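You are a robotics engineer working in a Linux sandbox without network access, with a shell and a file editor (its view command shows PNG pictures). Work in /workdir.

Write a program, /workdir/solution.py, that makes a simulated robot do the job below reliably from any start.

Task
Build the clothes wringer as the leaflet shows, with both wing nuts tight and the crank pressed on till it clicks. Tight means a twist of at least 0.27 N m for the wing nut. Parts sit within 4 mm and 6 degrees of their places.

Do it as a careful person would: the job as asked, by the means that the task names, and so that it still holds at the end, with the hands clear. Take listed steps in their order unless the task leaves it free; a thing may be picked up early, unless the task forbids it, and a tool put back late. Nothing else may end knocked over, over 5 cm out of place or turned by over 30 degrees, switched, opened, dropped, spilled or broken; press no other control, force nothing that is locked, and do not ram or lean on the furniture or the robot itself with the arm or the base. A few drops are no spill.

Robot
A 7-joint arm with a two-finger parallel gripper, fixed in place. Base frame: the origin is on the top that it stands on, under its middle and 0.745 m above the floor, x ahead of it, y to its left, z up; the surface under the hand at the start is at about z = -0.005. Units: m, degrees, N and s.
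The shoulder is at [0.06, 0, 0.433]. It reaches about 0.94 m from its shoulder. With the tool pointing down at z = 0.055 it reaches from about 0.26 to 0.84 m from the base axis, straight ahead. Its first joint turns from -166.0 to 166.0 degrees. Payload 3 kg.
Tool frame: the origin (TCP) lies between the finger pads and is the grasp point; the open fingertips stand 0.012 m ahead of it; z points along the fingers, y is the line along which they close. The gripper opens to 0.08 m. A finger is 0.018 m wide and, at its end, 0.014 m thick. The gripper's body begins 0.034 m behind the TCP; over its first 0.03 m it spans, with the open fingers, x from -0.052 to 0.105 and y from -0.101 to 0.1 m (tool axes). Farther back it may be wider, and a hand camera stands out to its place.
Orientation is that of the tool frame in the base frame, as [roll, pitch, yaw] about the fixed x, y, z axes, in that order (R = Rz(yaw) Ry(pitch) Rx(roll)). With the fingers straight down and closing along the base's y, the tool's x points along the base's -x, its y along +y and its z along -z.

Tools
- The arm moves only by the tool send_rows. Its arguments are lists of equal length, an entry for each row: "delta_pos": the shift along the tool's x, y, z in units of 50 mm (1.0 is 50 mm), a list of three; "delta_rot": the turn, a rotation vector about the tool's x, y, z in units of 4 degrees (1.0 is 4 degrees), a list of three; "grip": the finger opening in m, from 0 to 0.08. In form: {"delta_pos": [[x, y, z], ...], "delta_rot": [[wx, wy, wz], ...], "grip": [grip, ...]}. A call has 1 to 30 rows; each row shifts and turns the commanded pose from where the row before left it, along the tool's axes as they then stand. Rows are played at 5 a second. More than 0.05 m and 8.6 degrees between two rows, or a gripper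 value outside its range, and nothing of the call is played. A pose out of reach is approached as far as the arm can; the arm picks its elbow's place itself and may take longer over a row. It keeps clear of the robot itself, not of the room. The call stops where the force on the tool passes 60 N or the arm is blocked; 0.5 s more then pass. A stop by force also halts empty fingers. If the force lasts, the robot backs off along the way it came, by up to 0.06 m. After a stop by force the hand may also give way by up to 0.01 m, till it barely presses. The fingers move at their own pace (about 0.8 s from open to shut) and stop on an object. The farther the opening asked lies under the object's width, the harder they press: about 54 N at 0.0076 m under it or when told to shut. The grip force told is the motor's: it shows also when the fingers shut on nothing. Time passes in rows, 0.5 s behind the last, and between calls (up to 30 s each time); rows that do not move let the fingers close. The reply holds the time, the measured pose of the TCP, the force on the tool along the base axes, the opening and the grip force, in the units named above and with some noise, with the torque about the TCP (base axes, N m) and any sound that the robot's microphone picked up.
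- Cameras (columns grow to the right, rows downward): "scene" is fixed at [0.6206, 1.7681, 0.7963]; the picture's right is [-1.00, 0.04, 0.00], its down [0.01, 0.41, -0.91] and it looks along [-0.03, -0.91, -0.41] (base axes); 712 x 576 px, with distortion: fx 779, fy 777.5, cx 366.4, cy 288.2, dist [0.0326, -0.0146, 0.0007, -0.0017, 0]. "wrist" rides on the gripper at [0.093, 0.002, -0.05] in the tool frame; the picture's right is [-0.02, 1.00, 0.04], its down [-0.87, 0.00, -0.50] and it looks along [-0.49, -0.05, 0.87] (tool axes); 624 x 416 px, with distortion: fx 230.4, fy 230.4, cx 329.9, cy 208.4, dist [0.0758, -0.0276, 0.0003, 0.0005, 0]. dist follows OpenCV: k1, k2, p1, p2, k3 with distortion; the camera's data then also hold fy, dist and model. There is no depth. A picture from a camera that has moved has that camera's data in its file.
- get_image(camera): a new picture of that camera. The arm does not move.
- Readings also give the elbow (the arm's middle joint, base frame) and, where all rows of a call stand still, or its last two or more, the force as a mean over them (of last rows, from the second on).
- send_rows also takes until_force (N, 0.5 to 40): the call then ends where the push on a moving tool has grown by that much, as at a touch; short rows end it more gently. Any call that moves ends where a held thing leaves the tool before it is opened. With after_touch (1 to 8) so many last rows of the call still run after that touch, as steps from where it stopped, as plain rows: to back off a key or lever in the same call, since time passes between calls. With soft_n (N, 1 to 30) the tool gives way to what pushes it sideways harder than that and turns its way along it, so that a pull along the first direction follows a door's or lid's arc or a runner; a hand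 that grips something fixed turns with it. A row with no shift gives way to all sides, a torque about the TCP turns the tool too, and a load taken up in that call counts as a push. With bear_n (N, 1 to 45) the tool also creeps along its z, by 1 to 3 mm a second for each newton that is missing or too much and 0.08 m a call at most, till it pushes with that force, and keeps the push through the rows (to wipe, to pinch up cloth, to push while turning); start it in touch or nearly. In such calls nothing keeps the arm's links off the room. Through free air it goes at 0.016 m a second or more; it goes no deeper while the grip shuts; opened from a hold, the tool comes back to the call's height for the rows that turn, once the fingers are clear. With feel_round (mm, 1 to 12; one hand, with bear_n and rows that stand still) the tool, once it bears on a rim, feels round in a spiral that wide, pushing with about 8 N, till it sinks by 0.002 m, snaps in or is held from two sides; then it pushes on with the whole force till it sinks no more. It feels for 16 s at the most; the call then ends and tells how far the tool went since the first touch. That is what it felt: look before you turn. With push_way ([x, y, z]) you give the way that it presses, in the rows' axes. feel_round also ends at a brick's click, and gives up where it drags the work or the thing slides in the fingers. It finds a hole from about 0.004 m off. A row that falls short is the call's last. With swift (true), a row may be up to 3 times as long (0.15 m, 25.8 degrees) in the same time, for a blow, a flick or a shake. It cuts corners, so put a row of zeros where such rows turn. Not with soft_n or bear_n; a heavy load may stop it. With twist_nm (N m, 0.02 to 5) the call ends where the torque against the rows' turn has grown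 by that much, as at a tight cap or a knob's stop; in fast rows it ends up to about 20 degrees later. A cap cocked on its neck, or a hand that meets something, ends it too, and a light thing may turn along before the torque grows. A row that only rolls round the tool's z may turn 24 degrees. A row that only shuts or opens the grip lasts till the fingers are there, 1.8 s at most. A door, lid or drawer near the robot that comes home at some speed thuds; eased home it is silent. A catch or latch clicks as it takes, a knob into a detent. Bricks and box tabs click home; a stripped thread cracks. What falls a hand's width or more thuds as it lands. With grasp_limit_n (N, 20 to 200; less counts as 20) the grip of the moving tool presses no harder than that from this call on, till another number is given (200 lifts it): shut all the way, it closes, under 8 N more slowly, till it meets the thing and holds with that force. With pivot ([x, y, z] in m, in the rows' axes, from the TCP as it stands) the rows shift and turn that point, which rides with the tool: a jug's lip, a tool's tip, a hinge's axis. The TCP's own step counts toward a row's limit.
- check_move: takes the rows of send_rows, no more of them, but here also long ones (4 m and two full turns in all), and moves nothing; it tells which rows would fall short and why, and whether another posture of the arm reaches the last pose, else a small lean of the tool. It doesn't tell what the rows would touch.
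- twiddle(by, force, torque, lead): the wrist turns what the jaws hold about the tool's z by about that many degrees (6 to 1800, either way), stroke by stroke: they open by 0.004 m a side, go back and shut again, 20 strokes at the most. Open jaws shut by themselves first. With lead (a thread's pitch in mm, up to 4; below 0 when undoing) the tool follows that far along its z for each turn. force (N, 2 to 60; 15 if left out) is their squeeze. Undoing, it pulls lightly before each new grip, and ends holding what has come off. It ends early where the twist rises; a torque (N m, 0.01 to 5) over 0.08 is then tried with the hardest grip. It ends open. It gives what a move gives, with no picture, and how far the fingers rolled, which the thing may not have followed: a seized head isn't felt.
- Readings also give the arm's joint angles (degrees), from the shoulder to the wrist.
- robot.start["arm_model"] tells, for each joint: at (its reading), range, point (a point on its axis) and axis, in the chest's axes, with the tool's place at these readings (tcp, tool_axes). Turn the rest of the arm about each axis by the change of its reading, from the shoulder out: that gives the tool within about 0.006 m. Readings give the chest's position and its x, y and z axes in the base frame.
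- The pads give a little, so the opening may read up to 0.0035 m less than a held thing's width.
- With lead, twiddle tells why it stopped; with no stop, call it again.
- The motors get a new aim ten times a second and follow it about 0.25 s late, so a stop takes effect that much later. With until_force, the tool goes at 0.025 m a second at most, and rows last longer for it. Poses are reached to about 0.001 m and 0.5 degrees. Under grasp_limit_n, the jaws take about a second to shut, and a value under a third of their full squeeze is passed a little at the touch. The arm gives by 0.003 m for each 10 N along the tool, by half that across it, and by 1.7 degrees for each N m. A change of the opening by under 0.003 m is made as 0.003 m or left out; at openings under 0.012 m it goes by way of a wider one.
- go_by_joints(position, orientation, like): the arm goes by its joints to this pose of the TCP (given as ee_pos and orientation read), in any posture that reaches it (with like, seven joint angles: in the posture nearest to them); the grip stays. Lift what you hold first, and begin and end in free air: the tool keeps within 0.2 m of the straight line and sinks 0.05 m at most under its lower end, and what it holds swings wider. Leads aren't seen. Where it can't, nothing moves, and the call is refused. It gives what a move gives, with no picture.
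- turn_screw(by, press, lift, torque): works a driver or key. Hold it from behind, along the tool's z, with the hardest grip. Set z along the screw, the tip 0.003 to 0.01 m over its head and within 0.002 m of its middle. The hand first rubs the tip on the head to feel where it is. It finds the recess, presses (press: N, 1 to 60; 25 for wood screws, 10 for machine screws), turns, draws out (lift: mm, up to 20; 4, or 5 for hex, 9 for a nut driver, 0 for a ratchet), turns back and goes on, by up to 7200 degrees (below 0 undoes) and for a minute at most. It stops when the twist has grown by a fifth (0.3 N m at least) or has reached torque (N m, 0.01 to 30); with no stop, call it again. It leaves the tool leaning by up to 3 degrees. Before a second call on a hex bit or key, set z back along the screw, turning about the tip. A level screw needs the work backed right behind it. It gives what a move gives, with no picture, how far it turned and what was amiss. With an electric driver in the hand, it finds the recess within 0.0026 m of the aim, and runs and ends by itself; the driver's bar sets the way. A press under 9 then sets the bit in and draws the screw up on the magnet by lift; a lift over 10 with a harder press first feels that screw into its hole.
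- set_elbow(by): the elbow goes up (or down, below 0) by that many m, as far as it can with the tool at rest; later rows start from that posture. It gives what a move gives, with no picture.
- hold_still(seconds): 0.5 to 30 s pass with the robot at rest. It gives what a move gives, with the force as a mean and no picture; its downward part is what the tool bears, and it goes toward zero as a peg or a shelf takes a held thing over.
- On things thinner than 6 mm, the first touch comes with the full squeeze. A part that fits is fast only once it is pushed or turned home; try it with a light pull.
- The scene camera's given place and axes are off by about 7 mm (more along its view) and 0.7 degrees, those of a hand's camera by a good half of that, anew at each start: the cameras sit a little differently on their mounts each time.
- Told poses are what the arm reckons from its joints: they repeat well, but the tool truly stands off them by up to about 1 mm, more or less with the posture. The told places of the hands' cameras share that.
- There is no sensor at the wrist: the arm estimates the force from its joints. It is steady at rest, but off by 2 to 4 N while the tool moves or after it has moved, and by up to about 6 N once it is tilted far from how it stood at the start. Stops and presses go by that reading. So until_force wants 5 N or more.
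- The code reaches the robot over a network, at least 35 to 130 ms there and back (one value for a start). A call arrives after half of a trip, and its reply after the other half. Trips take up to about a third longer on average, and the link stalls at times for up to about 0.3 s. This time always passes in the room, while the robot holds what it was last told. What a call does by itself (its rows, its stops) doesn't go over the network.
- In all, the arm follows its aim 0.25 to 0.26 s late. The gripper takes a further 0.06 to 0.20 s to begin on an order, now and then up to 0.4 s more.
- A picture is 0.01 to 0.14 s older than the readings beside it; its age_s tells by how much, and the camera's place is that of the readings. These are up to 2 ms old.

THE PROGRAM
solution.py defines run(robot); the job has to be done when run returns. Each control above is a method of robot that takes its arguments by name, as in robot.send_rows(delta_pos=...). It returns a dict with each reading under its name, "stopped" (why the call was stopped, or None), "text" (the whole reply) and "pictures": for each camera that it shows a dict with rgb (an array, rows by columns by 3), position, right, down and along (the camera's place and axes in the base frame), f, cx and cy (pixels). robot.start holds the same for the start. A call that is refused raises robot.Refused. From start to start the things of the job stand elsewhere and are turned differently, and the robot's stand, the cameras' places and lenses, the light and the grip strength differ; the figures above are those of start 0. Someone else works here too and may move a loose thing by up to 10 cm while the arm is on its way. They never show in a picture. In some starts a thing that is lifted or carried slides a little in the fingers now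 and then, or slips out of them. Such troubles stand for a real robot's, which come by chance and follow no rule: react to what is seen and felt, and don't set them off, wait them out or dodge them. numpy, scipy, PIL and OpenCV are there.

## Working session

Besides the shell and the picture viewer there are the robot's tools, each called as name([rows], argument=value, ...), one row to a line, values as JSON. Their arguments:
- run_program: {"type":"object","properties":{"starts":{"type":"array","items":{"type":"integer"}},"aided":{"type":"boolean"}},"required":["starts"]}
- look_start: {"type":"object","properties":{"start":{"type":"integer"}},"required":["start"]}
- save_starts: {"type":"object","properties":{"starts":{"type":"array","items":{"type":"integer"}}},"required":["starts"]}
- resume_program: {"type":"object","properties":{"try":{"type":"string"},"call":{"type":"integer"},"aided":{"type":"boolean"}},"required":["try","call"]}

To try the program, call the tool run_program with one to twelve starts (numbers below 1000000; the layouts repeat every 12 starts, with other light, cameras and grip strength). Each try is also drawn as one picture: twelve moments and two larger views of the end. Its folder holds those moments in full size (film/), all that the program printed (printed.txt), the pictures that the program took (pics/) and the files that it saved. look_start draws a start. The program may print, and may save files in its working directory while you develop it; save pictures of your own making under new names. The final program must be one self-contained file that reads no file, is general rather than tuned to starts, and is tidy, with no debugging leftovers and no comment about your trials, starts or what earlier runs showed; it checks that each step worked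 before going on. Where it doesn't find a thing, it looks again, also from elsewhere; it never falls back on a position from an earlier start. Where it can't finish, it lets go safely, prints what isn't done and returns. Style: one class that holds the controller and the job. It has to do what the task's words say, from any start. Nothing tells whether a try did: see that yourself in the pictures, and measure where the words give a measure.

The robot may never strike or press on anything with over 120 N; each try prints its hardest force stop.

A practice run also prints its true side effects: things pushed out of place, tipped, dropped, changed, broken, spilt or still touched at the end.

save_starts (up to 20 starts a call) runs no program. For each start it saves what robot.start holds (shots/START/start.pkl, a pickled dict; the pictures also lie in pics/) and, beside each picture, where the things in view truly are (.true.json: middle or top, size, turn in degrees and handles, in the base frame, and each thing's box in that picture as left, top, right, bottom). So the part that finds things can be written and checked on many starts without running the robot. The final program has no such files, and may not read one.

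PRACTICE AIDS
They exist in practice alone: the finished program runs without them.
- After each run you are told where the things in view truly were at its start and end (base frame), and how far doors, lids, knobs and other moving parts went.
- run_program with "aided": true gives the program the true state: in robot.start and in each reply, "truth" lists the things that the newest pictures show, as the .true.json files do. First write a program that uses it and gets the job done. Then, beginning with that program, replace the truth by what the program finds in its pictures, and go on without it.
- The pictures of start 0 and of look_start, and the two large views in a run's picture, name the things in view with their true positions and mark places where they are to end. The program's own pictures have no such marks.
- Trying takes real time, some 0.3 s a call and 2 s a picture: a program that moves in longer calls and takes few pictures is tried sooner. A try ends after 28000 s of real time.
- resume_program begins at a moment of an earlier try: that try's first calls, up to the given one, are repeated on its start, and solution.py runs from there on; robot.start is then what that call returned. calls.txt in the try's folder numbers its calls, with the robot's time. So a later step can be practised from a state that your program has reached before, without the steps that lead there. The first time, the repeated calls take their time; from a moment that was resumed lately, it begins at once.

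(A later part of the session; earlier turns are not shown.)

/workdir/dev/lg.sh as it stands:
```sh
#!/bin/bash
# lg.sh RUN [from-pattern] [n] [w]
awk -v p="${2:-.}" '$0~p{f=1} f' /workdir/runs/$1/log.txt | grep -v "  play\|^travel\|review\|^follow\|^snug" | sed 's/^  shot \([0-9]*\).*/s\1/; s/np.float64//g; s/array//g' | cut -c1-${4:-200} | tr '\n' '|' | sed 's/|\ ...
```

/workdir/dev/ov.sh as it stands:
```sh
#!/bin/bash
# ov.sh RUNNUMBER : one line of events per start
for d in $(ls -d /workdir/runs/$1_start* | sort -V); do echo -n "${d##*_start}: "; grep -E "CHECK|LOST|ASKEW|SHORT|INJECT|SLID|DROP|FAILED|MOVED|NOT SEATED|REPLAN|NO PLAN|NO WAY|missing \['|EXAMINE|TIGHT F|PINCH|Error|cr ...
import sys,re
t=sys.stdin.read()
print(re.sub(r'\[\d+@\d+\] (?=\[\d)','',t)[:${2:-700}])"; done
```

run_program(starts=[150,301,302,303,304,305,306,307,308,309,310,311], aided=true)

```text
start 150: the program ran to its end; ended at 1530 s after 900 calls; force stops 0; side effects: none; picture: runs/051_start150/film.png
truly, at the start (base frame, m): drip pan middle [0.614, 0.277, 0.019], turned -30.0 degrees; drive roller middle [0.741, 0.07, 0.032], turned -33.0 degrees; top roller middle [0.671, 0.105, 0.032], turned -33.0 degrees; top bar middle [0.821, -0.039, 0.029], turned -105.0 degrees; feed shelf middle [0.421, 0.393, 0.021], turned -32.0 degrees; bearing fork middle [0.272, 0.286, 0.039], turned 98.0 degrees; pressure block middle [0.331, 0.556, 0.016], turned -180.0 degrees; coil spring middle [0.127, 0.451, 0.009], turned 1.0 degrees; cloth guide middle [0.205, 0.344, 0.02], turned 125.0 degrees; steel washer middle [0.203, 0.466, 0.018], turned -11.0 degrees; bearing fork middle [0.3, 0.332, 0.039], turned 71.0 degrees; pressure block middle [0.204,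 0.238, 0.021], turned -110.0 degrees; coil spring middle [0.067, 0.343, 0.009], turned 157.0 degrees; cloth guide middle [0.29, 0.478, 0.02], turned 31.0 degrees; steel washer middle [0.241, 0.529, 0.018], turned 147.0 degrees; wringer crank middle [0.181, 0.547, 0.013], turned -172.0 degrees
truly, at the end (base frame, m): drip pan middle [0.47, 0.168, 0.031], turned -34.0 degrees; drive roller middle [0.463, 0.172, 0.069], turned 57.0 degrees; top roller middle [0.471, 0.165, 0.107], turned -123.0 degrees; top bar middle [0.471, 0.167, 0.166], turned -34.0 degrees; feed shelf middle [0.5, 0.211, 0.079], turned -34.0 degrees; bearing fork middle [0.558, 0.109, 0.082], turned 146.0 degrees; pressure block middle [0.382, 0.225, 0.126], turned 146.0 degrees; coil spring middle [0.558, 0.109, 0.14], turned -56.0 degrees; cloth guide middle [0.443, 0.249, 0.095], turned 108.0 degrees; steel washer middle [0.547, 0.09, 0.164], turned -101.0 degrees; bearing fork middle [0.382, 0.225, 0.082], turned 146.0 degrees; pressure block middle [0.558, 0.109, 0.126], turned 146.0 degrees; coil spring middle [0.382, 0.226, 0.14], turned 128.0 degrees; cloth guide middle [0.557, 0.174, 0.095], turned 12.0 degrees; steel washer middle [0.394, 0.243, 0.164], turned 132.0 degrees; wringer crank middle [0.34, 0.253, 0.051], turned -123.0 degrees

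start 301: the program ran to its end; ended at 1153 s after 607 calls; force stops 0; side effects: none; picture: runs/051_start301/film.png
truly, at the start (base frame, m): drip pan middle [0.791, 0.096, 0.017], turned 123.0 degrees; drive roller middle [0.809, -0.142, 0.029], turned -49.0 degrees; top roller middle [0.753, -0.093, 0.029], turned -49.0 degrees; top bar middle [0.884, -0.198, 0.028], turned -148.0 degrees; feed shelf middle [0.609, 0.25, 0.019], turned -68.0 degrees; bearing fork middle [0.351, 0.233, 0.036], turned -90.0 degrees; pressure block middle [0.437, 0.164, 0.019], turned 44.0 degrees; coil spring middle [0.346, 0.379, 0.008], turned 106.0 degrees; cloth guide middle [0.483, 0.279, 0.018], turned 167.0 degrees; steel washer middle [0.41, 0.352, 0.016], turned 131.0 degrees; bearing fork middle [0.57, 0.385, 0.027], turned 77.0 degrees; pressure block middle [0.46, 0.231, 0.019], turned 0.0 degrees; coil spring middle [0.326, 0.418, 0.008], turned 64.0 degrees; cloth guide middle [0.63, 0.32, 0.007], turned 121.0 degrees; steel washer middle [0.461, 0.401, 0.016], turned -35.0 degrees; wringer crank middle [0.566, 0.184, 0.016], turned 18.0 degrees
truly, at the end (base frame, m): drip pan middle [0.585, 0.013, 0.028], turned -49.0 degrees; drive roller middle [0.58, 0.019, 0.064], turned 41.0 degrees; top roller middle [0.587, 0.012, 0.101], turned -139.0 degrees; top bar middle [0.586, 0.013, 0.156], turned -48.0 degrees; feed shelf middle [0.624, 0.047, 0.074], turned -49.0 degrees; bearing fork middle [0.652, -0.062, 0.077], turned -49.0 degrees; pressure block middle [0.651, -0.062, 0.119], turned 131.0 degrees; coil spring middle [0.652, -0.062, 0.131], turned 90.0 degrees; cloth guide middle [0.581, 0.096, 0.089], turned 168.0 degrees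; steel washer middle [0.636, -0.075, 0.155], turned 36.0 degrees; bearing fork middle [0.52, 0.088, 0.077], turned 131.0 degrees; pressure block middle [0.52, 0.088, 0.119], turned -49.0 degrees; coil spring middle [0.519, 0.088, 0.131], turned 47.0 degrees; cloth guide middle [0.666, -0.002, 0.089], turned 124.0 degrees; steel washer middle [0.535, 0.102, 0.155], turned 55.0 degrees; wringer crank middle [0.487, 0.124, 0.047], turned -139.0 degrees

start 302: the program ran to its end; ended at 1459 s after 748 calls; force stops 0; side effects: none; picture: runs/051_start302/film.png
truly, at the start (base frame, m): drip pan middle [0.697, 0.042, 0.012], turned -57.0 degrees; drive roller middle [0.723, -0.203, 0.024], turned -57.0 degrees; top roller middle [0.673, -0.144, 0.024], turned -57.0 degrees; top bar middle [0.781, -0.35, 0.012], turned 33.0 degrees; feed shelf middle [0.583, 0.218, 0.013], turned -57.0 degrees; bearing fork middle [0.453, 0.283, 0.032], turned 17.0 degrees; pressure block middle [0.392, 0.218, 0.014], turned 90.0 degrees; coil spring middle [0.342, 0.334, 0.012], turned -67.0 degrees; cloth guide middle [0.44, 0.184, 0.013], turned -38.0 degrees; steel washer middle [0.383, 0.368, 0.01], turned -39.0 degrees; bearing fork middle [0.206, 0.231, 0.022], turned -104.0 degrees; pressure block middle [0.308, 0.199, 0.014], turned 63.0 degrees; coil spring middle [0.283, 0.316, 0.012], turned -168.0 degrees; cloth guide middle [0.531, 0.359, 0.013], turned -2.0 degrees; steel washer middle [0.45, 0.413, 0.01], turned 147.0 degrees; wringer crank middle [0.632, 0.27, 0.006], turned 114.0 degrees
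truly, at the end (base frame, m): drip pan middle [0.517, -0.009, 0.023], turned -57.0 degrees; drive roller middle [0.512, -0.002, 0.061], turned 33.0 degrees; top roller middle [0.519, -0.011, 0.099], turned -147.0 degrees; top bar middle [0.517, -0.008, 0.157], turned 123.0 degrees; feed shelf middle [0.561, 0.02, 0.071], turned -57.0 degrees; bearing fork middle [0.461, 0.079, 0.074], turned 123.0 degrees; pressure block middle [0.461, 0.079, 0.117], turned 123.0 degrees; coil spring middle [0.461, 0.078, 0.131], turned -84.0 degrees; cloth guide middle [0.525, 0.077, 0.087], turned -38.0 degrees; steel washer middle [0.477, 0.09, 0.155], turned -66.0 degrees; bearing fork middle [0.574, -0.097, 0.074], turned 123.0 degrees; pressure block middle [0.574, -0.096, 0.117], turned 123.0 degrees; coil spring middle [0.574, -0.096, 0.131], turned 172.0 degrees; cloth guide middle [0.598, -0.036, 0.087], turned -13.0 degrees; steel washer middle [0.555, -0.108, 0.155], turned 60.0 degrees; wringer crank middle [0.432, 0.12, 0.043], turned -147.0 degrees

start 303: the program ran to its end; ended at 1432 s after 751 calls; force stops 0; side effects: none; picture: runs/051_start303/film.png
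truly, at the start (base frame, m): drip pan middle [0.624, 0.22, 0.011], turned -44.0 degrees; drive roller middle [0.71, -0.005, 0.024], turned 137.0 degrees; top roller middle [0.647, 0.04, 0.024], turned 137.0 degrees; top bar middle [0.867, -0.047, 0.015], turned -123.0 degrees; feed shelf middle [0.469, 0.383, 0.013], turned -32.0 degrees; bearing fork middle [0.328, 0.325, 0.031], turned 83.0 degrees; pressure block middle [0.227, 0.255, 0.013], turned 176.0 degrees; coil spring middle [0.179, 0.47, 0.001], turned -172.0 degrees; cloth guide middle [0.151, 0.297, 0.012], turned -6.0 degrees; steel washer middle [0.24, 0.461, 0.01], turned -51.0 degrees; bearing fork middle [0.303, 0.265, 0.031], turned -58.0 degrees; pressure block middle [0.368, 0.376, 0.013], turned 48.0 degrees; coil spring middle [0.131, 0.454, 0.001], turned 1.0 degrees; cloth guide middle [0.166, 0.341, 0.012], turned 123.0 degrees; steel washer middle [0.296, 0.52, 0.01], turned -59.0 degrees; wringer crank middle [0.464, 0.293, 0.01], turned 54.0 degrees
truly, at the end (base frame, m): drip pan middle [0.461, 0.132, 0.023], turned -43.0 degrees; drive roller middle [0.455, 0.138, 0.06], turned 47.0 degrees; top roller middle [0.463, 0.131, 0.098], turned 47.0 degrees; top bar middle [0.462, 0.133, 0.156], turned -43.0 degrees; feed shelf middle [0.497, 0.172, 0.07], turned -42.0 degrees; bearing fork middle [0.385, 0.203, 0.074], turned -42.0 degrees; pressure block middle [0.538, 0.061, 0.117], turned -43.0 degrees; coil spring middle [0.386, 0.203, 0.13], turned 169.0 degrees; cloth guide middle [0.447, 0.218, 0.086], turned -33.0 degrees; steel washer middle [0.524, 0.046, 0.154], turned -143.0 degrees; bearing fork middle [0.538, 0.061, 0.074], turned 137.0 degrees; pressure block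 middle [0.385, 0.203, 0.117], turned -43.0 degrees; cloth guide middle [0.547, 0.126, 0.086], turned 70.0 degrees; steel washer middle [0.399, 0.219, 0.154], turned -96.0 degrees; wringer crank middle [0.347, 0.236, 0.042], turned -131.0 degrees; wing nut middle [0.523, 0.046, 0.166], turned 73.0 degrees

start 304: the program ran to its end; ended at 1290 s after 663 calls; force stops 0; side effects: none; picture: runs/051_start304/film.png
truly, at the start (base frame, m): drip pan middle [0.624, 0.358, 0.011], turned -34.0 degrees; drive roller middle [0.744, 0.156, 0.024], turned -35.0 degrees; top roller middle [0.673, 0.193, 0.024], turned -35.0 degrees; top bar middle [0.866, 0.081, 0.017], turned 63.0 degrees; feed shelf middle [0.424, 0.504, 0.013], turned 148.0 degrees; bearing fork middle [0.19, 0.342, 0.032], turned -45.0 degrees; pressure block middle [0.314, 0.453, 0.013], turned 85.0 degrees; coil spring middle [0.126, 0.531, 0.001], turned 87.0 degrees; cloth guide middle [0.328, 0.509, 0.012], turned 125.0 degrees; steel washer middle [0.203, 0.573, 0.01], turned 146.0 degrees; bearing fork middle [0.201, 0.417, 0.032], turned 38.0 degrees; pressure block middle [0.374, 0.608, 0.013], turned -74.0 degrees; coil spring middle [0.174, 0.527, 0.011], turned -114.0 degrees; cloth guide middle [0.241, 0.392, 0.012], turned 71.0 degrees; steel washer middle [0.249, 0.641, 0.01], turned 143.0 degrees; wringer crank middle [0.388, 0.459, 0.034], turned 145.0 degrees
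truly, at the end (base frame, m): drip pan middle [0.471, 0.262, 0.023], turned -35.0 degrees; drive roller middle [0.465, 0.266, 0.062], turned 55.0 degrees; top roller middle [0.473, 0.262, 0.101], turned 55.0 degrees; top bar middle [0.472, 0.261, 0.16], turned -35.0 degrees; feed shelf middle [0.503, 0.306, 0.072], turned 145.0 degrees; bearing fork middle [0.56, 0.2, 0.076], turned -35.0 degrees; pressure block middle [0.56, 0.2, 0.12], turned -35.0 degrees; coil spring middle [0.56, 0.2, 0.134], turned -1.0 degrees; cloth guide middle [0.56, 0.266, 0.089], turned 110.0 degrees; steel washer middle [0.548, 0.182, 0.159], turned 76.0 degrees; bearing fork middle [0.385, 0.323, 0.076], turned 145.0 degrees; pressure block middle [0.384, 0.323, 0.12], turned 145.0 degrees; coil spring middle [0.384, 0.324, 0.134], turned 112.0 degrees; cloth guide middle [0.446, 0.347, 0.089], turned 64.0 degrees; steel washer middle [0.396, 0.341, 0.159], turned 47.0 degrees; wringer crank middle [0.342, 0.353, 0.043], turned -125.0 degrees

start 305: the program ran to its end; ended at 1137 s after 604 calls; force stops 0; side effects: none; picture: runs/051_start305/film.png
truly, at the start (base frame, m): drip pan middle [0.746, 0.127, 0.016], turned -56.0 degrees; drive roller middle [0.788, -0.121, 0.028], turned -52.0 degrees; top roller middle [0.734, -0.067, 0.028], turned 128.0 degrees; top bar middle [0.805, -0.209, 0.027], turned 47.0 degrees; feed shelf middle [0.618, 0.288, 0.017], turned 144.0 degrees; bearing fork middle [0.496, 0.283, 0.035], turned 16.0 degrees; pressure block middle [0.405, 0.2, 0.018], turned 76.0 degrees; coil spring middle [0.305, 0.45, 0.007], turned 22.0 degrees; cloth guide middle [0.498, 0.374, 0.017], turned 35.0 degrees; steel washer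 middle [0.418, 0.404, 0.015], turned 113.0 degrees; bearing fork middle [0.417, 0.319, 0.035], turned -66.0 degrees; pressure block middle [0.576, 0.386, 0.018], turned 170.0 degrees; coil spring middle [0.333, 0.408, 0.007], turned -94.0 degrees; cloth guide middle [0.332, 0.23, 0.017], turned 146.0 degrees; steel washer middle [0.474, 0.453, 0.015], turned -47.0 degrees; wringer crank middle [0.595, 0.225, 0.015], turned 151.0 degrees
truly, at the end (base frame, m): drip pan middle [0.571, 0.049, 0.027], turned -52.0 degrees; drive roller middle [0.567, 0.054, 0.064], turned 38.0 degrees; top roller middle [0.572, 0.047, 0.101], turned -142.0 degrees; top bar middle [0.571, 0.049, 0.157], turned 128.0 degrees; feed shelf middle [0.611, 0.08, 0.074], turned 128.0 degrees; bearing fork middle [0.509, 0.127, 0.077], turned 128.0 degrees; pressure block middle [0.634, -0.032, 0.119], turned 128.0 degrees; coil spring middle [0.509, 0.128, 0.132], turned -4.0 degrees; cloth guide middle [0.571, 0.132, 0.089], turned 39.0 degrees; steel washer middle [0.618, -0.044, 0.155], turned -164.0 degrees; bearing fork middle [0.634, -0.032, 0.077], turned -52.0 degrees; pressure block middle [0.509, 0.127, 0.119], turned 128.0 degrees; coil spring middle [0.634, -0.032, 0.132], turned -165.0 degrees; cloth guide middle [0.653, 0.029, 0.089], turned 135.0 degrees; steel washer middle [0.525, 0.14, 0.155], turned 36.0 degrees; wringer crank middle [0.479, 0.166, 0.046], turned -142.0 degrees

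start 306: the program ran to its end; ended at 1343 s after 714 calls; force stops 0; side effects: none; picture: runs/051_start306/film.png
truly, at the start (base frame, m): drip pan middle [0.614, 0.277, 0.019], turned -30.0 degrees; drive roller middle [0.741, 0.07, 0.032], turned -33.0 degrees; top roller middle [0.671, 0.105, 0.032], turned -33.0 degrees; top bar middle [0.821, -0.038, 0.029], turned -105.0 degrees; feed shelf middle [0.421, 0.393, 0.021], turned -32.0 degrees; bearing fork middle [0.272, 0.286, 0.039], turned 98.0 degrees; pressure block middle [0.332, 0.556, 0.016], turned 179.0 degrees; coil spring middle [0.127, 0.451, 0.009], turned 1.0 degrees; cloth guide middle [0.205, 0.344, 0.02], turned 125.0 degrees; steel washer middle [0.203, 0.466, 0.018], turned -11.0 degrees; bearing fork middle [0.3, 0.332, 0.039], turned 71.0 degrees; pressure block middle [0.204, 0.238, 0.021], turned -110.0 degrees; coil spring middle [0.067, 0.343, 0.009], turned 157.0 degrees; cloth guide middle [0.29, 0.478, 0.02], turned 31.0 degrees; steel washer middle [0.241, 0.529, 0.018], turned 147.0 degrees; wringer crank middle [0.178, 0.544, 0.013], turned -171.0 degrees
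truly, at the end (base frame, m): drip pan middle [0.47, 0.168, 0.031], turned -33.0 degrees; drive roller middle [0.464, 0.172, 0.069], turned 57.0 degrees; top roller middle [0.472, 0.165, 0.108], turned -123.0 degrees; top bar middle [0.47, 0.168, 0.166], turned -34.0 degrees; feed shelf middle [0.5, 0.211, 0.079], turned -33.0 degrees; bearing fork middle [0.559, 0.109, 0.082], turned 147.0 degrees; pressure block middle [0.382, 0.225, 0.126], turned 147.0 degrees; coil spring middle [0.383, 0.225, 0.14], turned -42.0 degrees; cloth guide middle [0.557, 0.174, 0.095], turned 117.0 degrees; steel washer middle [0.547, 0.091, 0.164], turned -101.0 degrees; bearing fork middle [0.383, 0.225, 0.082], turned 147.0 degrees; pressure block middle [0.559, 0.109, 0.126], turned 146.0 degrees; cloth guide middle [0.443, 0.249, 0.095], turned 25.0 degrees; steel washer middle [0.395, 0.243, 0.164], turned 81.0 degrees; wringer crank middle [0.34, 0.253, 0.051], turned -123.0 degrees; wing nut middle [0.394, 0.243, 0.176], turned 102.0 degrees

start 307: the program ran to its end; ended at 1265 s after 688 calls; force stops 0; side effects: wr nut1 is still touched; picture: runs/051_start307/film.png
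truly, at the start (base frame, m): drip pan middle [0.501, -0.464, 0.017], turned -94.0 degrees; drive roller middle [0.365, -0.639, 0.029], turned 81.0 degrees; top roller middle [0.368, -0.564, 0.029], turned 81.0 degrees; top bar middle [0.279, -0.807, 0.018], turned 40.0 degrees; feed shelf middle [0.526, -0.255, 0.019], turned -98.0 degrees; bearing fork middle [0.24, -0.099, 0.01], turned 16.0 degrees; pressure block middle [0.438, -0.126, 0.019], turned 131.0 degrees; coil spring middle [0.399, 0.035, 0.008], turned -90.0 degrees; cloth guide middle [0.295, -0.139, 0.018], turned 64.0 degrees; steel washer middle [0.491, -0.02, 0.016], turned -113.0 degrees; bearing fork middle [0.33, -0.135, 0.037], turned 111.0 degrees; pressure block middle [0.43, -0.051, 0.019], turned -6.0 degrees; coil spring middle [0.479, 0.057, 0.008], turned -19.0 degrees; cloth guide middle [0.373, 0.013, 0.018], turned -91.0 degrees; steel washer middle [0.562, -0.031, 0.016], turned 75.0 degrees; wringer crank middle [0.605, -0.245, 0.012], turned 83.0 degrees
truly, at the end (base frame, m): drip pan middle [0.343, -0.368, 0.028], turned -100.0 degrees; drive roller middle [0.345, -0.358, 0.064], turned -9.0 degrees; top roller middle [0.345, -0.367, 0.101], turned -9.0 degrees; top bar middle [0.344, -0.367, 0.156], turned -99.0 degrees; feed shelf middle [0.526, -0.255, 0.019], turned -98.0 degrees; bearing fork middle [0.328, -0.465, 0.077], turned 81.0 degrees; pressure block middle [0.36, -0.269, 0.119], turned 81.0 degrees; coil spring middle [0.328, -0.466, 0.132], turned -100.0 degrees; cloth guide middle [0.295, -0.139, 0.018], turned 64.0 degrees; steel washer middle [0.308, -0.463, 0.155], turned 159.0 degrees; bearing fork middle [0.36, -0.268, 0.077], turned 81.0 degrees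; pressure block middle [0.328, -0.466, 0.119], turned 81.0 degrees; coil spring middle [0.361, -0.268, 0.132], turned -31.0 degrees; cloth guide middle [0.374, 0.013, 0.018], turned -91.0 degrees; steel washer middle [0.38, -0.272, 0.155], turned 49.0 degrees; wringer crank middle [0.604, -0.245, 0.012], turned 80.0 degrees
^^^^^^^^^^^^^^^^^^^^^^^^^^^^
  File "solution.py", line 971, in play
    self.note(self.robot.send_rows(delta_pos=shifts, delta_rot=turns, grip=grips, **options))
              ~~~~~~~~~~~~~~~~~~~~^^^^^^^^^^^^^^^^^^^^^^^^^^^^^^^^^^^^^^^^^^^^^^^^^^^^^^^^^^
  File "solution.py", line 2142, in call
    if self.calls - _LAST[0] > _LAST[1]: _LAST[0] = 10**9; raise RuntimeError('step cap')
                                                           ^^^^^^^^^^^^^^^^^^^^^^^^^^^^^^
RuntimeError: step cap

start 308: the program ran to its end; ended at 1424 s after 759 calls; force stops 0; side effects: none; picture: runs/051_start308/film.png
truly, at the start (base frame, m): drip pan middle [0.71, 0.178, 0.014], turned 134.0 degrees; drive roller middle [0.755, -0.067, 0.026], turned 130.0 degrees; top roller middle [0.699, -0.015, 0.026], turned 130.0 degrees; top bar middle [0.901, -0.091, 0.022], turned 25.0 degrees; feed shelf middle [0.587, 0.323, 0.015], turned 129.0 degrees; bearing fork middle [0.284, 0.328, 0.033], turned -8.0 degrees; pressure block middle [0.322, 0.22, 0.015], turned -176.0 degrees; coil spring middle [0.327, 0.418, 0.014], turned -29.0 degrees; cloth guide middle [0.567, 0.42, 0.005], turned 69.0 degrees; steel washer middle [0.364, 0.445, 0.012], turned 130.0 degrees; bearing fork middle [0.383, 0.259, 0.033], turned 106.0 degrees; pressure block middle [0.444, 0.339, 0.015], turned 156.0 degrees; coil spring middle [0.266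, 0.469, 0.004], turned 166.0 degrees; cloth guide middle [0.432, 0.444, 0.015], turned -35.0 degrees; steel washer middle [0.417, 0.493, 0.012], turned -40.0 degrees; wringer crank middle [0.506, 0.298, 0.035], turned 130.0 degrees
truly, at the end (base frame, m): drip pan middle [0.533, 0.097, 0.025], turned 130.0 degrees; drive roller middle [0.527, 0.104, 0.061], turned 40.0 degrees; top roller middle [0.534, 0.097, 0.098], turned -140.0 degrees; top bar middle [0.532, 0.098, 0.154], turned 130.0 degrees; feed shelf middle [0.572, 0.13, 0.071], turned 130.0 degrees; bearing fork middle [0.598, 0.019, 0.074], turned -50.0 degrees; pressure block middle [0.597, 0.02, 0.116], turned 130.0 degrees; coil spring middle [0.598, 0.02, 0.129], turned -47.0 degrees; cloth guide middle [0.615, 0.08, 0.087], turned 82.0 degrees; steel washer middle [0.581, 0.006, 0.153], turned -131.0 degrees; bearing fork middle [0.468, 0.175, 0.074], turned 130.0 degrees; pressure block middle [0.467, 0.175, 0.116], turned 130.0 degrees; coil spring middle [0.467, 0.176, 0.129], turned 144.0 degrees; cloth guide middle [0.53, 0.18, 0.087], turned -41.0 degrees; steel washer middle [0.483, 0.189, 0.153], turned -133.0 degrees; wringer crank middle [0.436, 0.213, 0.044], turned 36.0 degrees

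start 309: the program ran to its end; ended at 1427 s after 743 calls; force stops 0; side effects: none; picture: runs/051_start309/film.png
truly, at the start (base frame, m): drip pan middle [0.636, 0.405, 0.02], turned -33.0 degrees; drive roller middle [0.759, 0.176, 0.033], turned -33.0 degrees; top roller middle [0.686, 0.211, 0.033], turned 147.0 degrees; top bar middle [0.877, 0.068, 0.024], turned -69.0 degrees; feed shelf middle [0.446, 0.498, 0.022], turned -36.0 degrees; bearing fork middle [0.279, 0.471, 0.04], turned 154.0 degrees; pressure block middle [0.335, 0.427, 0.022], turned -93.0 degrees; coil spring middle [0.151, 0.484, 0.02], turned 63.0 degrees; cloth guide middle [0.355, 0.654, 0.011], turned 150.0 degrees; steel washer middle [0.214, 0.558, 0.019], turned -37.0 degrees; bearing fork middle [0.121, 0.403, 0.04], turned -83.0 degrees; pressure block middle [0.227, 0.365, 0.022], turned -29.0 degrees; coil spring middle [0.163, 0.513, 0.02], turned -41.0 degrees; cloth guide middle [0.293, 0.365, 0.021], turned -175.0 degrees; steel washer middle [0.248, 0.624, 0.019], turned 169.0 degrees; wringer crank middle [0.398, 0.459, 0.042], turned 147.0 degrees
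truly, at the end (base frame, m): drip pan middle [0.488, 0.268, 0.032], turned -33.0 degrees; drive roller middle [0.481, 0.272, 0.07], turned 57.0 degrees; top roller middle [0.49, 0.267, 0.108], turned 57.0 degrees; top bar middle [0.487, 0.268, 0.166], turned 147.0 degrees; feed shelf middle [0.516, 0.313, 0.08], turned -33.0 degrees; bearing fork middle [0.399, 0.325, 0.083], turned -33.0 degrees; pressure block middle [0.399, 0.324, 0.127], turned -33.0 degrees; coil spring middle [0.399, 0.324, 0.14], turned -118.0 degrees; cloth guide middle [0.459, 0.35, 0.096], turned -11.0 degrees; steel washer middle [0.564, 0.193, 0.165], turned 48.0 degrees; bearing fork middle [0.576, 0.211, 0.083], turned -33.0 degrees; pressure block middle [0.576, 0.211, 0.127], turned -33.0 degrees; coil spring middle [0.577, 0.211, 0.14], turned -74.0 degrees; cloth guide middle [0.574, 0.276, 0.096], turned 150.0 degrees; steel washer middle [0.411, 0.343, 0.165], turned -101.0 degrees; wringer crank middle [0.357, 0.352, 0.051], turned -118.0 degrees

start 310: the program ran to its end; ended at 1449 s after 713 calls; force stops 0; side effects: none; picture: runs/051_start310/film.png
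truly, at the start (base frame, m): drip pan middle [0.685, 0.152, 0.014], turned -45.0 degrees; drive roller middle [0.748, -0.071, 0.026], turned -47.0 degrees; top roller middle [0.69, -0.021, 0.026], turned -47.0 degrees; top bar middle [0.834, -0.202, 0.019], turned 167.0 degrees; feed shelf middle [0.54, 0.324, 0.015], turned -47.0 degrees; bearing fork middle [0.465, 0.44, 0.033], turned 76.0 degrees; pressure block middle [0.37, 0.404, 0.015], turned -70.0 degrees; coil spring middle [0.148, 0.377, 0.004], turned 17.0 degrees; cloth guide middle [0.423, 0.387, 0.014], turned 53.0 degrees; steel washer middle [0.324, 0.424, 0.012], turned -55.0 degrees; bearing fork middle [0.211, 0.285, 0.033], turned -50.0 degrees; pressure block middle [0.317, 0.301, 0.015], turned -151.0 degrees; coil spring middle [0.243, 0.468, 0.004], turned -148.0 degrees; cloth guide middle [0.402, 0.321, 0.014], turned 97.0 degrees; steel washer middle [0.38, 0.473, 0.012], turned 153.0 degrees; wringer crank middle [0.487, 0.253, 0.012], turned 60.0 degrees
truly, at the end (base frame, m): drip pan middle [0.516, 0.085, 0.025], turned -47.0 degrees; drive roller middle [0.511, 0.09, 0.062], turned 43.0 degrees; top roller middle [0.518, 0.084, 0.099], turned -137.0 degrees; top bar middle [0.516, 0.085, 0.155], turned -48.0 degrees; feed shelf middle [0.554, 0.119, 0.072], turned -47.0 degrees; bearing fork middle [0.448, 0.159, 0.075], turned -47.0 degrees; pressure block middle [0.448, 0.159, 0.117], turned 133.0 degrees; cloth guide middle [0.599, 0.07, 0.087], turned 33.0 degrees; steel washer middle [0.57, -0.005, 0.154], turned -152.0 degrees; bearing fork middle [0.586, 0.009, 0.075], turned -47.0 degrees; cloth guide middle [0.51, 0.167, 0.087], turned 97.0 degrees; steel washer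 middle [0.463, 0.172, 0.154], turned -119.0 degrees; wringer crank middle [0.414, 0.195, 0.044], turned 42.0 degrees; wing nut middle [0.463, 0.173, 0.166], turned 177.0 degrees; wing nut middle [0.57, -0.006, 0.166], turned 166.0 degrees; wringer frame middle [0.527, 0.093, 0.086], turned 133.0 degrees

start 311: the program ran to its end; ended at 1299 s after 678 calls; force stops 0; side effects: none; picture: runs/051_start311/film.png
truly, at the start (base frame, m): drip pan middle [0.691, 0.351, 0.017], turned -18.0 degrees; drive roller middle [0.796, 0.12, 0.029], turned -35.0 degrees; top roller middle [0.728, 0.155, 0.029], turned -35.0 degrees; top bar middle [0.887, 0.002, 0.021], turned -133.0 degrees; feed shelf middle [0.504, 0.447, 0.019], turned -40.0 degrees; bearing fork middle [0.322, 0.477, 0.037], turned 162.0 degrees; pressure block middle [0.201, 0.309, 0.013], turned -90.0 degrees; coil spring middle [0.223, 0.502, 0.008], turned 10.0 degrees; cloth guide middle [0.337, 0.313, 0.018], turned 137.0 degrees; steel washer middle [0.285, 0.513, 0.016], turned 156.0 degrees; bearing fork middle [0.358, 0.402, 0.037], turned -73.0 degrees; pressure block middle [0.45, 0.576, 0.01], turned -88.0 degrees; coil spring middle [0.187, 0.523, 0.008], turned -81.0 degrees; cloth guide middle [0.388, 0.449, 0.018], turned 70.0 degrees; steel washer middle [0.324, 0.577, 0.016], turned 151.0 degrees; wringer crank middle [0.554, 0.484, 0.014], turned -22.0 degrees
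truly, at the end (base frame, m): drip pan middle [0.536, 0.22, 0.028], turned 145.0 degrees; drive roller middle [0.531, 0.224, 0.065], turned 55.0 degrees; top roller middle [0.538, 0.219, 0.102], turned 55.0 degrees; top bar middle [0.537, 0.219, 0.159], turned 145.0 degrees; feed shelf middle [0.566, 0.262, 0.075], turned -35.0 degrees; bearing fork middle [0.454, 0.277, 0.078], turned -35.0 degrees; pressure block middle [0.621, 0.161, 0.12], turned -35.0 degrees; coil spring middle [0.622, 0.162, 0.134], turned -100.0 degrees; cloth guide middle [0.621, 0.224, 0.091], turned 61.0 degrees; steel washer middle [0.608, 0.145, 0.157], turned 64.0 degrees; bearing fork middle [0.621, 0.161, 0.078], turned -35.0 degrees; pressure block middle [0.454, 0.277, 0.12], turned 145.0 degrees; coil spring middle [0.454, 0.278, 0.134], turned -89.0 degrees; cloth guide middle [0.513, 0.3, 0.091], turned 70.0 degrees; steel washer middle [0.465, 0.295, 0.157], turned -124.0 degrees; wringer crank middle [0.413, 0.306, 0.048], turned 53.0 degrees
```

```bash
cd /workdir && cp bak/solution_050.py solution.py; bash dev/ov.sh 051; grep -n "_LAST" dev/devlib.py; bash dev/lg.sh 051_start307 "CHECK 12 " 90 170 | grep -v "^stroke"
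```

```text
150: [9@226] SLID RTTF [13@466] EXAMINE nut 3 pinch-nut [18@899] 
301: [18@606] 
302: [0@28] SLID RTTT NO WAY OUT [1@54] DROP-fork [9@242] pinch-bar [13@441] EXAMINE nut 3 pinch-nut [17@658] DROP-crank [18@747] 
303: [3@90] SLID RTTT [6@151] DROP-block [9@255] pinch-bar [13@457] EXAMINE nut 3 pinch-nut [17@683] EXAMINE crank 3 pinch-crank DROP-crank SLID RTTF [18@750] 
304: [9@201] pinch-bar ASKEW-bar [18@662] 
305: [13@353] EXAMINE nut 3 pinch-nut [18@603] 
306: [9@218] SLID RTTF [12@295] EXAMINE nut 3 EXAMINE nut 3 pinch-nut [13@449] pinch-nut pinch-nut SHORT TF EXAMINE nut 2 pinch-nut [18@713] 
307: missing ['nut'] [2@67] EXAMINE fork 3 pinch-fork [4@179] RFFT [9@279] pinch-bar [12@357] pinch-nut TF EXAMINE nut 3 pinch-nut TF EXAMINE nut 3 TF EXAMINE nut 3 TF EXAMINE nut 3 TF EXAMINE nut 3 TF EXAMINE nut 3 pinch-nut TF EXAMINE nut 3 pinch-nut     if self.calls - _LAST[0] > _LAST[1]: _LAST[0] = 10**9; raise RuntimeError('step cap') RuntimeError: step cap 
308: [0@28] SLID RTTT SLID RTTF [1@74] DROP-fork [3@135] RFFT [13@447] EXAMINE nut 3 pinch-nut DROP-nut EXAMINE nut 3 pinch-nut [18@758] 
309: missing ['shelf'] [0@28] ASKEW-pan RFFF DROP-pan SLID RTTT NO WAY OUT SLID RTTT [9@239] pinch-bar [15@619] DROP-guide DROP-guide [18@742] 
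310: [12@279] EXAMINE nut 3 EXAMINE nut 3 pinch-nut [13@429] pinch-nut EXAMINE nut 3 pinch-nut EXAMINE nut 3 [17@660] LOST crank [18@712] 
311: [2@69] DROP-fork [6@165] EXAMINE block 3 [9@227] pinch-bar ASKEW-bar [17@599] DROP-crank [18@677] 
7:_LAST = [10**9, 0]
45:            if self.calls - _LAST[0] > _LAST[1]: _LAST[0] = 10**9; raise RuntimeError('step cap')
65:    os.makedirs('states', exist_ok=True); r, b.robot = b.robot, None; _LAST[:] = r.calls, 330 if label in (12, 13) and not _INJECT[0] else 200
== CHECK 12 call 357 real 1254 cpu 117 sim 680.9
plan nut moves 3 cost 28.7 at [ 286.6 -255.7   -2.6] up [ 0.  1. -0.] l20 h138 > l20 h279 drop 0 w37 G[ 0.   8.9 15.1] |s88|s89
inspect nut 0.69 (0.48, 0.82, 0.0) moved [-0.3 -0.1  0. ] 0.8 
took nut width 36.5 35.3 [ 0.1  0.3 -2.3] 63.6|s90
hold nut 0.1 [ 0.1 -0.1  0.1] [ 0.1 -0.1 -0.1] [0.49, 0.51]  
plan nut moves 2 cost 15.1 at [ 289.1 -164.6    6.7] up [-0.  1.  0.] l52 h279 > l29 h69 drop 0 w37 G[ 0.   8.9 21.2] |s91|s92
inspect nut 0.65 (0.47, 0.32, 0.0) moved [ 0.6  2.2 -4.9] 9.7 
plan nut moves 1 cost 4.2 at [ 291.4 -164.8    1.9] up [-0.2  1.   0.1] l0 h354 > l10 h38 drop 0 w25 G[-2.2  9.6 11.1] PINCH|s93|s94
inspect nut 0.67 (0.36, 0.6, 0.01) moved [-1.1 -0.1  4.8] 9.9 
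TAKE FAILED|s95|s96|s97
EXAMINE nut 3
inspect nut 0.72 (0.55, 0.68, 0.02) moved [ 0.   0.1 -0. ] 0.5 
plan nut moves 2 cost 15.1 at [ 291.2 -163.7    6.6] up [-0.3  0.9 -0. ] l52 h278 > l29 h55 drop 0 w36 G[-2.6  8.5 21.2] |s98|s99
inspect nut 0.64 (0.5, 0.34, 0.0) moved [ 0.9 -0.3 -3.8] 4.9 
plan nut moves 1 cost 4.5 at [ 291.1 -164.6    2.8] up [-0.3  1.   0.1] l0 h54 > l5 h341 drop 0 w31 G[ 0.6 10.3 12.3] PINCH|s100|s101
inspect nut 0.73 (0.53, 0.8, 0.03) moved [-0.9  0.1  3.9] 4.7 
took nut width 31.3 17.1 [-1.1 -0.4  2.9] 28.1
plan nut moves 2 cost 18.0 at [299.7 -92.3   6.7] up [-0.3  0.9  0. ] l20 h27 > l53 h233 drop 0 w36 G[-2.6  8.5 15.1] |s102|s103
inspect nut 0.75 (0.11, 0.62, 0.12) moved [ 5.6 -4.  -0.1] 2.5 
plan nut moves 2 cost 18.2 at [296.7 -98.5   6.6] up [-0.3  0.9 -0. ] l20 h30 > l53 h233 drop 0 w36 G[-2.6  8.5 15.1] |s104|s105
inspect nut 0.74 (0.53, 0.8, 0.0) moved [-0.1  0.2 -0. ] 0.4 
TAKE FAILED|s106|s107|s108
EXAMINE nut 3
inspect nut 0.69 (0.5, 0.74, 0.0) moved [ 0.4 -0.3  0.1] 1.4 
plan nut moves 2 cost 23.2 at [296.7 -98.8   6.7] up [-0.3  0.9 -0. ] l20 h29 > l53 h233 drop 0 w36 G[-2.6  8.5 15.1] |s109|s110
inspect nut 0.75 (0.54, 0.81, 0.0) moved [-0.3  0.1 -0.1] 1.5 
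TAKE FAILED|s111|s112|s113
EXAMINE nut 3
inspect nut 0.7 (0.51, 0.73, 0.0) moved [ 0.2 -0.   0.1] 1.5 
plan nut moves 3 cost 27.6 at [296.8 -98.8   6.7] up [ 0.3 -0.9 -0. ] l20 h209 > l20 h267 drop 0 w36 G[ 2.6 -8.5 15.1] |s114|s115
inspect nut 0.78 (0.57, 0.83, 0.0) moved [-0.1 -0.1 -0. ] 0.2 
TAKE FAILED|s116|s117|s118
EXAMINE nut 3
inspect nut 0.7 (0.52, 0.73, 0.0) moved [ 0.1  0.1 -0. ] 0.4 
plan nut moves 3 cost 29.6 at [296.8 -98.8   6.7] up [-0.3  0.9 -0. ] l2 h209 > l2 h268 drop 0 w36 G[-1.9  6.4 17.4] |s119|s120
inspect nut 0.79 (0.58, 0.82, 0.0) moved [ 0.2 -0.1 -0. ] 0.4 
TAKE FAILED|s121|s122|s123
EXAMINE nut 3
inspect nut 0.69 (0.51, 0.73, 0.0) moved [-0.1  0.2 -0. ] 0.5 
plan nut moves 3 cost 30.6 at [296.8 -98.9   6.6] up [ 0.3 -0.9 -0. ] l2 h29 > l2 h88 drop 0 w36 G[ 1.9 -6.4 17.4] |s124|s125
inspect nut 0.76 (0.55, 0.83, 0.0) moved [-0.3 -0.2  0.1] 1.7 
TAKE FAILED|s126|s127|s128
EXAMINE nut 3
inspect nut 0.7 (0.52, 0.74, 0.0) moved [ 0.6  0.1 -0. ] 1.8 
plan nut moves 3 cost 33.2 at [296.8 -99.1   6.7] up [ 0.3 -0.9 -0. ] l38 h208 > l38 h267 drop 0 w36 G[ 2.7 -9.1 18.3] |s129|s130
inspect nut 0.81 (0.6, 0.85, 0.0) moved [-0.4 -0.1 -0. ] 0.6 
took nut width 35.7 33.9 [ 0.   0.6 -0.2] 63.8|s131
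hold nut 0.1 [0.  0.1 0.1] [-0.  -0.1  0.1] [0.47, 0.52]  
plan nut moves 2 cost 15.0 at [ 291.2 -164.5    6.7] up [ 0.3 -0.9  0. ] l52 h267 > l29 h55 drop 0 w36 G[ 2.6 -8.5 21.2] |s132|s133
inspect nut 0.66 (0.52, 0.3, 0.04) moved [ 0.5 -0.  -4.4] 4.3 
plan nut moves 1 cost 4.6 at [ 291.2 -164.9    2.3] up [ 0.3 -1.   0. ] l0 h39 > l4 h339 drop 0 w31 G[ -0.4 -10.3  12.2] PINCH|s134|s135
inspect nut 0.68 (0.5, 0.82, 0.08) moved [-1.1  0.2  4.3] 4.3 
TAKE FAILED|s136|s137|s138
EXAMINE nut 3
inspect nut 0.63 (0.49, 0.68, 0.11) moved [ 0.3 -0.1 -0.1] 1.0 
plan nut moves 2 cost 15.5 at [ 291.2 -164.1    6.6] up [ 0.3 -0.9  0. ] l52 h266 > l29 h85 drop 0 w36 G[ 2.6 -8.5 21.2] |s139|s140
inspect nut 0.64 (0.52, 0.29, 0.05) moved [ 0.8 -0.1 -3.4] 3.3 
plan nut moves 1 cost 4.7 at [ 291.3 -165.     3.2] up [ 0.3 -1.   0. ] l0 h324 > l3 h309 drop 0 w29 G[ 4.8 -8.9 12. ] PINCH|s141|s142
inspect nut 0.68 (0.52, 0.75, 0.11) moved [-0.9  0.2  3.5] 3.3 
took nut width 29.5 28.3 [-0.7  0.1  0.2] 30.7
plan nut moves 2 cost 16.6 at [293.8 -87.4   6.7] up [ 0.3 -0.9  0. ] l20 h72 > l53 h263 drop 0 w36 G[ 2.6 -8.5 15.1] |s143|s144
inspect nut 0.73 (0.55, 0.72, 0.0) moved [-0.5  0.3  0. ] 0.8 
took nut width 35.7 33.3 [-0.5 -0.5 -1. ] 62.0|s145
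hold nut 0.3 [ 0.1 -0.1  0.1] [ 0.2 -0.2 -0.1] [0.49, 0.51]  
plan nut moves 1 cost 6.4 at [ 290.8 -174.5   -0.5] up [0. 0. 1.] l8 h249 > l8 h270 drop 0 w37 G[ 0.  -0.3 20.4] |s146|s147
inspect nut 0.78 (0.62, 0.69, 0.03) moved [ 1.2  0.4 -0.1] 1.1 
took nut width 36.5 35.0 [0.1 0.1 0.6] 63.7|s148
hold nut 0.2 [0.1 0.  0.1] [-0.  -0.2  0. ] [0.51, 0.53]  
left 0.5 of 7.0 [0. 0. 0.] |s149
seen nut 1 [0.54, 0.53, 0.54] [ 0.1 -0.4 -0. ] 179.0 merit 0.63 seat 
Traceback (most recent call last):|  File "solution.py", line 2186, in run|    seat.done = b.fit(seat)|                ~~~~~^^^^^^|  File "solution.py", line 2052, in fit|    return seat.kind.name != "nut" or self.tighten(plan.part) or self.tighten(plan.part)|                                      ~~~~~~~~~~~~^^^^^^^^^^^|  File "solution.py", line 2008, in tighten|    tight = self.snug(idle)|  File "solution.py", line 1978, in snug|    self.play([self.aim @ turn(EZ, 1.5)] * 3)|    ~~~~~~~~~^^^^^^^^^^^^^^^^^^^^^^^^^^^^^^^^|  File "solution.py", line 971, in play|    self.note(self.robot.send_rows(delta_pos=shifts, delta_rot=turns, grip=grips, **options))|              ~~~~~~~~~~~~~~~~~~~~^^^^^^^^^^^^^^^^^^^^^^^^^^^^^^^^^^^^^^^^^^^^^^^^^^^^^^^^^^|  File "solution.py", line 2142, in call|    if self.calls - _LAST[0] > _LAST[1]: _LAST[0] = 10**9; raise RuntimeError('step cap')|                                                           ^^^^^^^^^^^^^^^^^^^^^^^^^^^^^^
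RuntimeError: step cap||
```

```bash
cd /workdir && for k in 051_start150; do echo "== $k"; grep -E "^stroke|^snug|^TIGHT" runs/$k/log.txt | awk '/^stroke/{printf "\nS%s %s h%s m%s |", $2,$3,$4,$8} /^snug/{printf " %s/%s", $2,$3} /^TIGHT/{printf "\n%s\n",$0}' | cut -c1-460; done
```

```text
== 051_start150

S0 True h5.7 m0.3] |
S1 True h5.8 m0.26] |
S2 True h4.8 m0.25] |
S3 True h4.3 m0.17] |
S4 True h4.1 m0.29] |
S5 True h2.5 m0.36] | 0.05/0.18 0.05/0.19 -0.0/0.13 0.05/0.28 -0.0/0.21 0.11/0.23 0.05/0.16 -0.0/0.24 -0.06/0.24 -0.12/0.22 0.05/0.2 -0.06/0.15 -0.0/0.12 -0.12/0.12 0.17/0.16 0.11/0.08 0.05/0.12 -0.0/0.24 -0.0/0.32 -0.06/0.13 0.05/0.16 -0.0/0.15 0.05/0.2 0.11/0.07 0.17/-0.0 0.17/0.12 0.05/0.08
S6 True h1.4 m0.45] | 0.05/0.23 -0.0/0.03 0.11/0.08 0.11/0.06 0.11/0.04 0.11/0.13 -0.12/0.02 -0.0/0.05 -0.0/0.06 0.11/0.06
S7 True h1.0 m0.18] |
S8 True h-0.0 m0.14] |
S9 True h-0.6 m0.36] | -0.12/0.12 -0.0/0.08 0.05/0.1 -0.12/0.18 -0.06/0.23 0.05/0.24 0.05/0.18 -0.12/0.12 -0.06/0.11 -0.06/0.2 0.05/0.25 -0.12/0.28 -0.12/0.27 -0.0/0.29 -0.06/0.29 0.11/0.15 -0.0/0.17 0.05/0.21 -0.06/0.08 0.17/0.06 -0.0/-0.12
S10 True h-0.3 m0.31] |
S11 False h-0.8 m0.28] | 0.47/0.5 0.41/0.34 0.59/0.52 0.53/0.53 0.47/0.48 0.41/0.41 0.47/0.53 0.53/0.46 0.59/0.54 0.76/0.68
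TIGHT True -0.4258

S0 True h5.7 m0.4] | 0.14/0.28 0.14/0.22 -0.04/0.2 0.08/0.37 0.2/0.43 -0.04/0.48 -0.04/0.35 -0.04/0.3 0.08/0.32 0.2/0.26 0.02/0.3 0.02/0.33 0.02/0.2 0.02/0.26 0.02/0.16 0.02/0.19 0.08/0.22 0.08/0.16 -0.1/0.32 0.02/0.31 0.14/0.35 0.14/0.37 -0.04/0.31 0.08/0.42 0.02/0.32 0.08/0.39 0.08/0.2 0.2/0.41 0.02/0.53 0.02/0.29 0.14/0.18 0.14/0.23 0.14/0.28 -0.04/0.28 -0.04/0.25 -0.04/0.35 -0.04/0.32 0.08/0.17 0.2/0.43 0.02/0.23
S1 True h5.1 m0.3] |
S2 True h4.2 m0.25] |
S3 True h4.2 m0.27] |
S4 True h2.5 m0.24] |
S5 True h2.0 m0.28] |
S6 True h1.8 m0.37] | 0.09/0.2 -0.02/0.21 0.09/0.24 -0.02/0.21 0.09/0.17 0.09/0.24 0.09/0.26 -0.08/0.21 0.03/0.21 0.03/0.14 0.15/0.23 -0.02/0.19 0.09/0.19 0.09/0.18 -0.02/0.2 0.09/0.05 -0.02/0.21 0.09/0.16 0.09/0.25 0.09/0.12 -0.02/0.05 0.09/0.03 0.09/0.13 0.09/0.07 0.09/0.19
S7 True h0.8 m0.36] | -0.02/0.07 0.09/0.07 0.09/0.24 0.09/0.15 0.09/0.21 -0.14/0.18 -0.02/0.17 0.09/0.11 0.03/0.21 -0.14/0.21 0.03/0.19 0.03/0.18 -0.14/0.25 -0.02/0.31 0.09/0.2 0.09/0.12 -0.14/0.15 -0.03/0.26 0.09/0.19 -0.08/0.08 -0.08/0.14 0.03/0.17 -0.14/0.03 -0.14/0.16 0.03/0.14 0.09/0.16 -0.14/0.11 -0.03/0.02
S8 True h0.4 m0.36] | -0.08/0.22 -0.14/0.24 -0.02/0.17 -0.08/0.02 -0.02/0.08 -0.08/0.11 -0.08/0.14 -0.08/0.23 -0.14/0.22 -0.02/0.17 -0.08/0.23 -0.08/-0.0 -0.02/0.08 -0.08/0.13 -0.08/0.13 -0.14/0.2 -0.14/0.2 -0.08/0.32 -0.08/0.23 -0.08/0.34 -0.03/0.23 -0.08/0.2 -0.14/0.19 -0.08/0.1 -0.08/0.15 -0.14/0.06 -0.08/0.16 -0.14/0.21 -0.08/0.04 -0.14/0.06 -0.08/0.18 -0.14/0.16 -0.02/0.12 -0.08/0.14 -0.02/0.21 -0.02/0.18 0.03/0.17 -0.02/0.14 0.03/0.13 -0.02/0.15
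S9 True h-0.1 m0.34] |
S10 True h-1.1 m0.36] | 0.03/0.17 0.09/0.25 -0.08/0.25 0.09/0.18 -0.02/0.15 0.15/0.26 0.03/0.29 0.21/0.18 0.21/0.19 0.21/0.14 0.15/0.09 0.09/0.22 0.21/0.24 0.03/0.12 0.21/0.31 0.15/0.18 0.09/0.29 0.09/0.11 0.15/0.08 0.21/0.2 0.09/0.14 0.27/0.0 0.03/0.09 0.21/0.12 0.27/0.25 0.27/0.38 0.39/0.27 0.33/0.42 0.45/0.39 0.21/0.31 0.39/0.45 0.33/0.44 0.45/0.43 0.33/0.23 0.39/0.32 0.5/0.41 0.39/0.4 0.5/0.6 0.39/0.38 0.56/0.36
S11 False h0.1 m0.31] | 0.41/0.44 0.35/0.71 0.41/0.77 0.53/0.82
TIGHT True -0.9935
```

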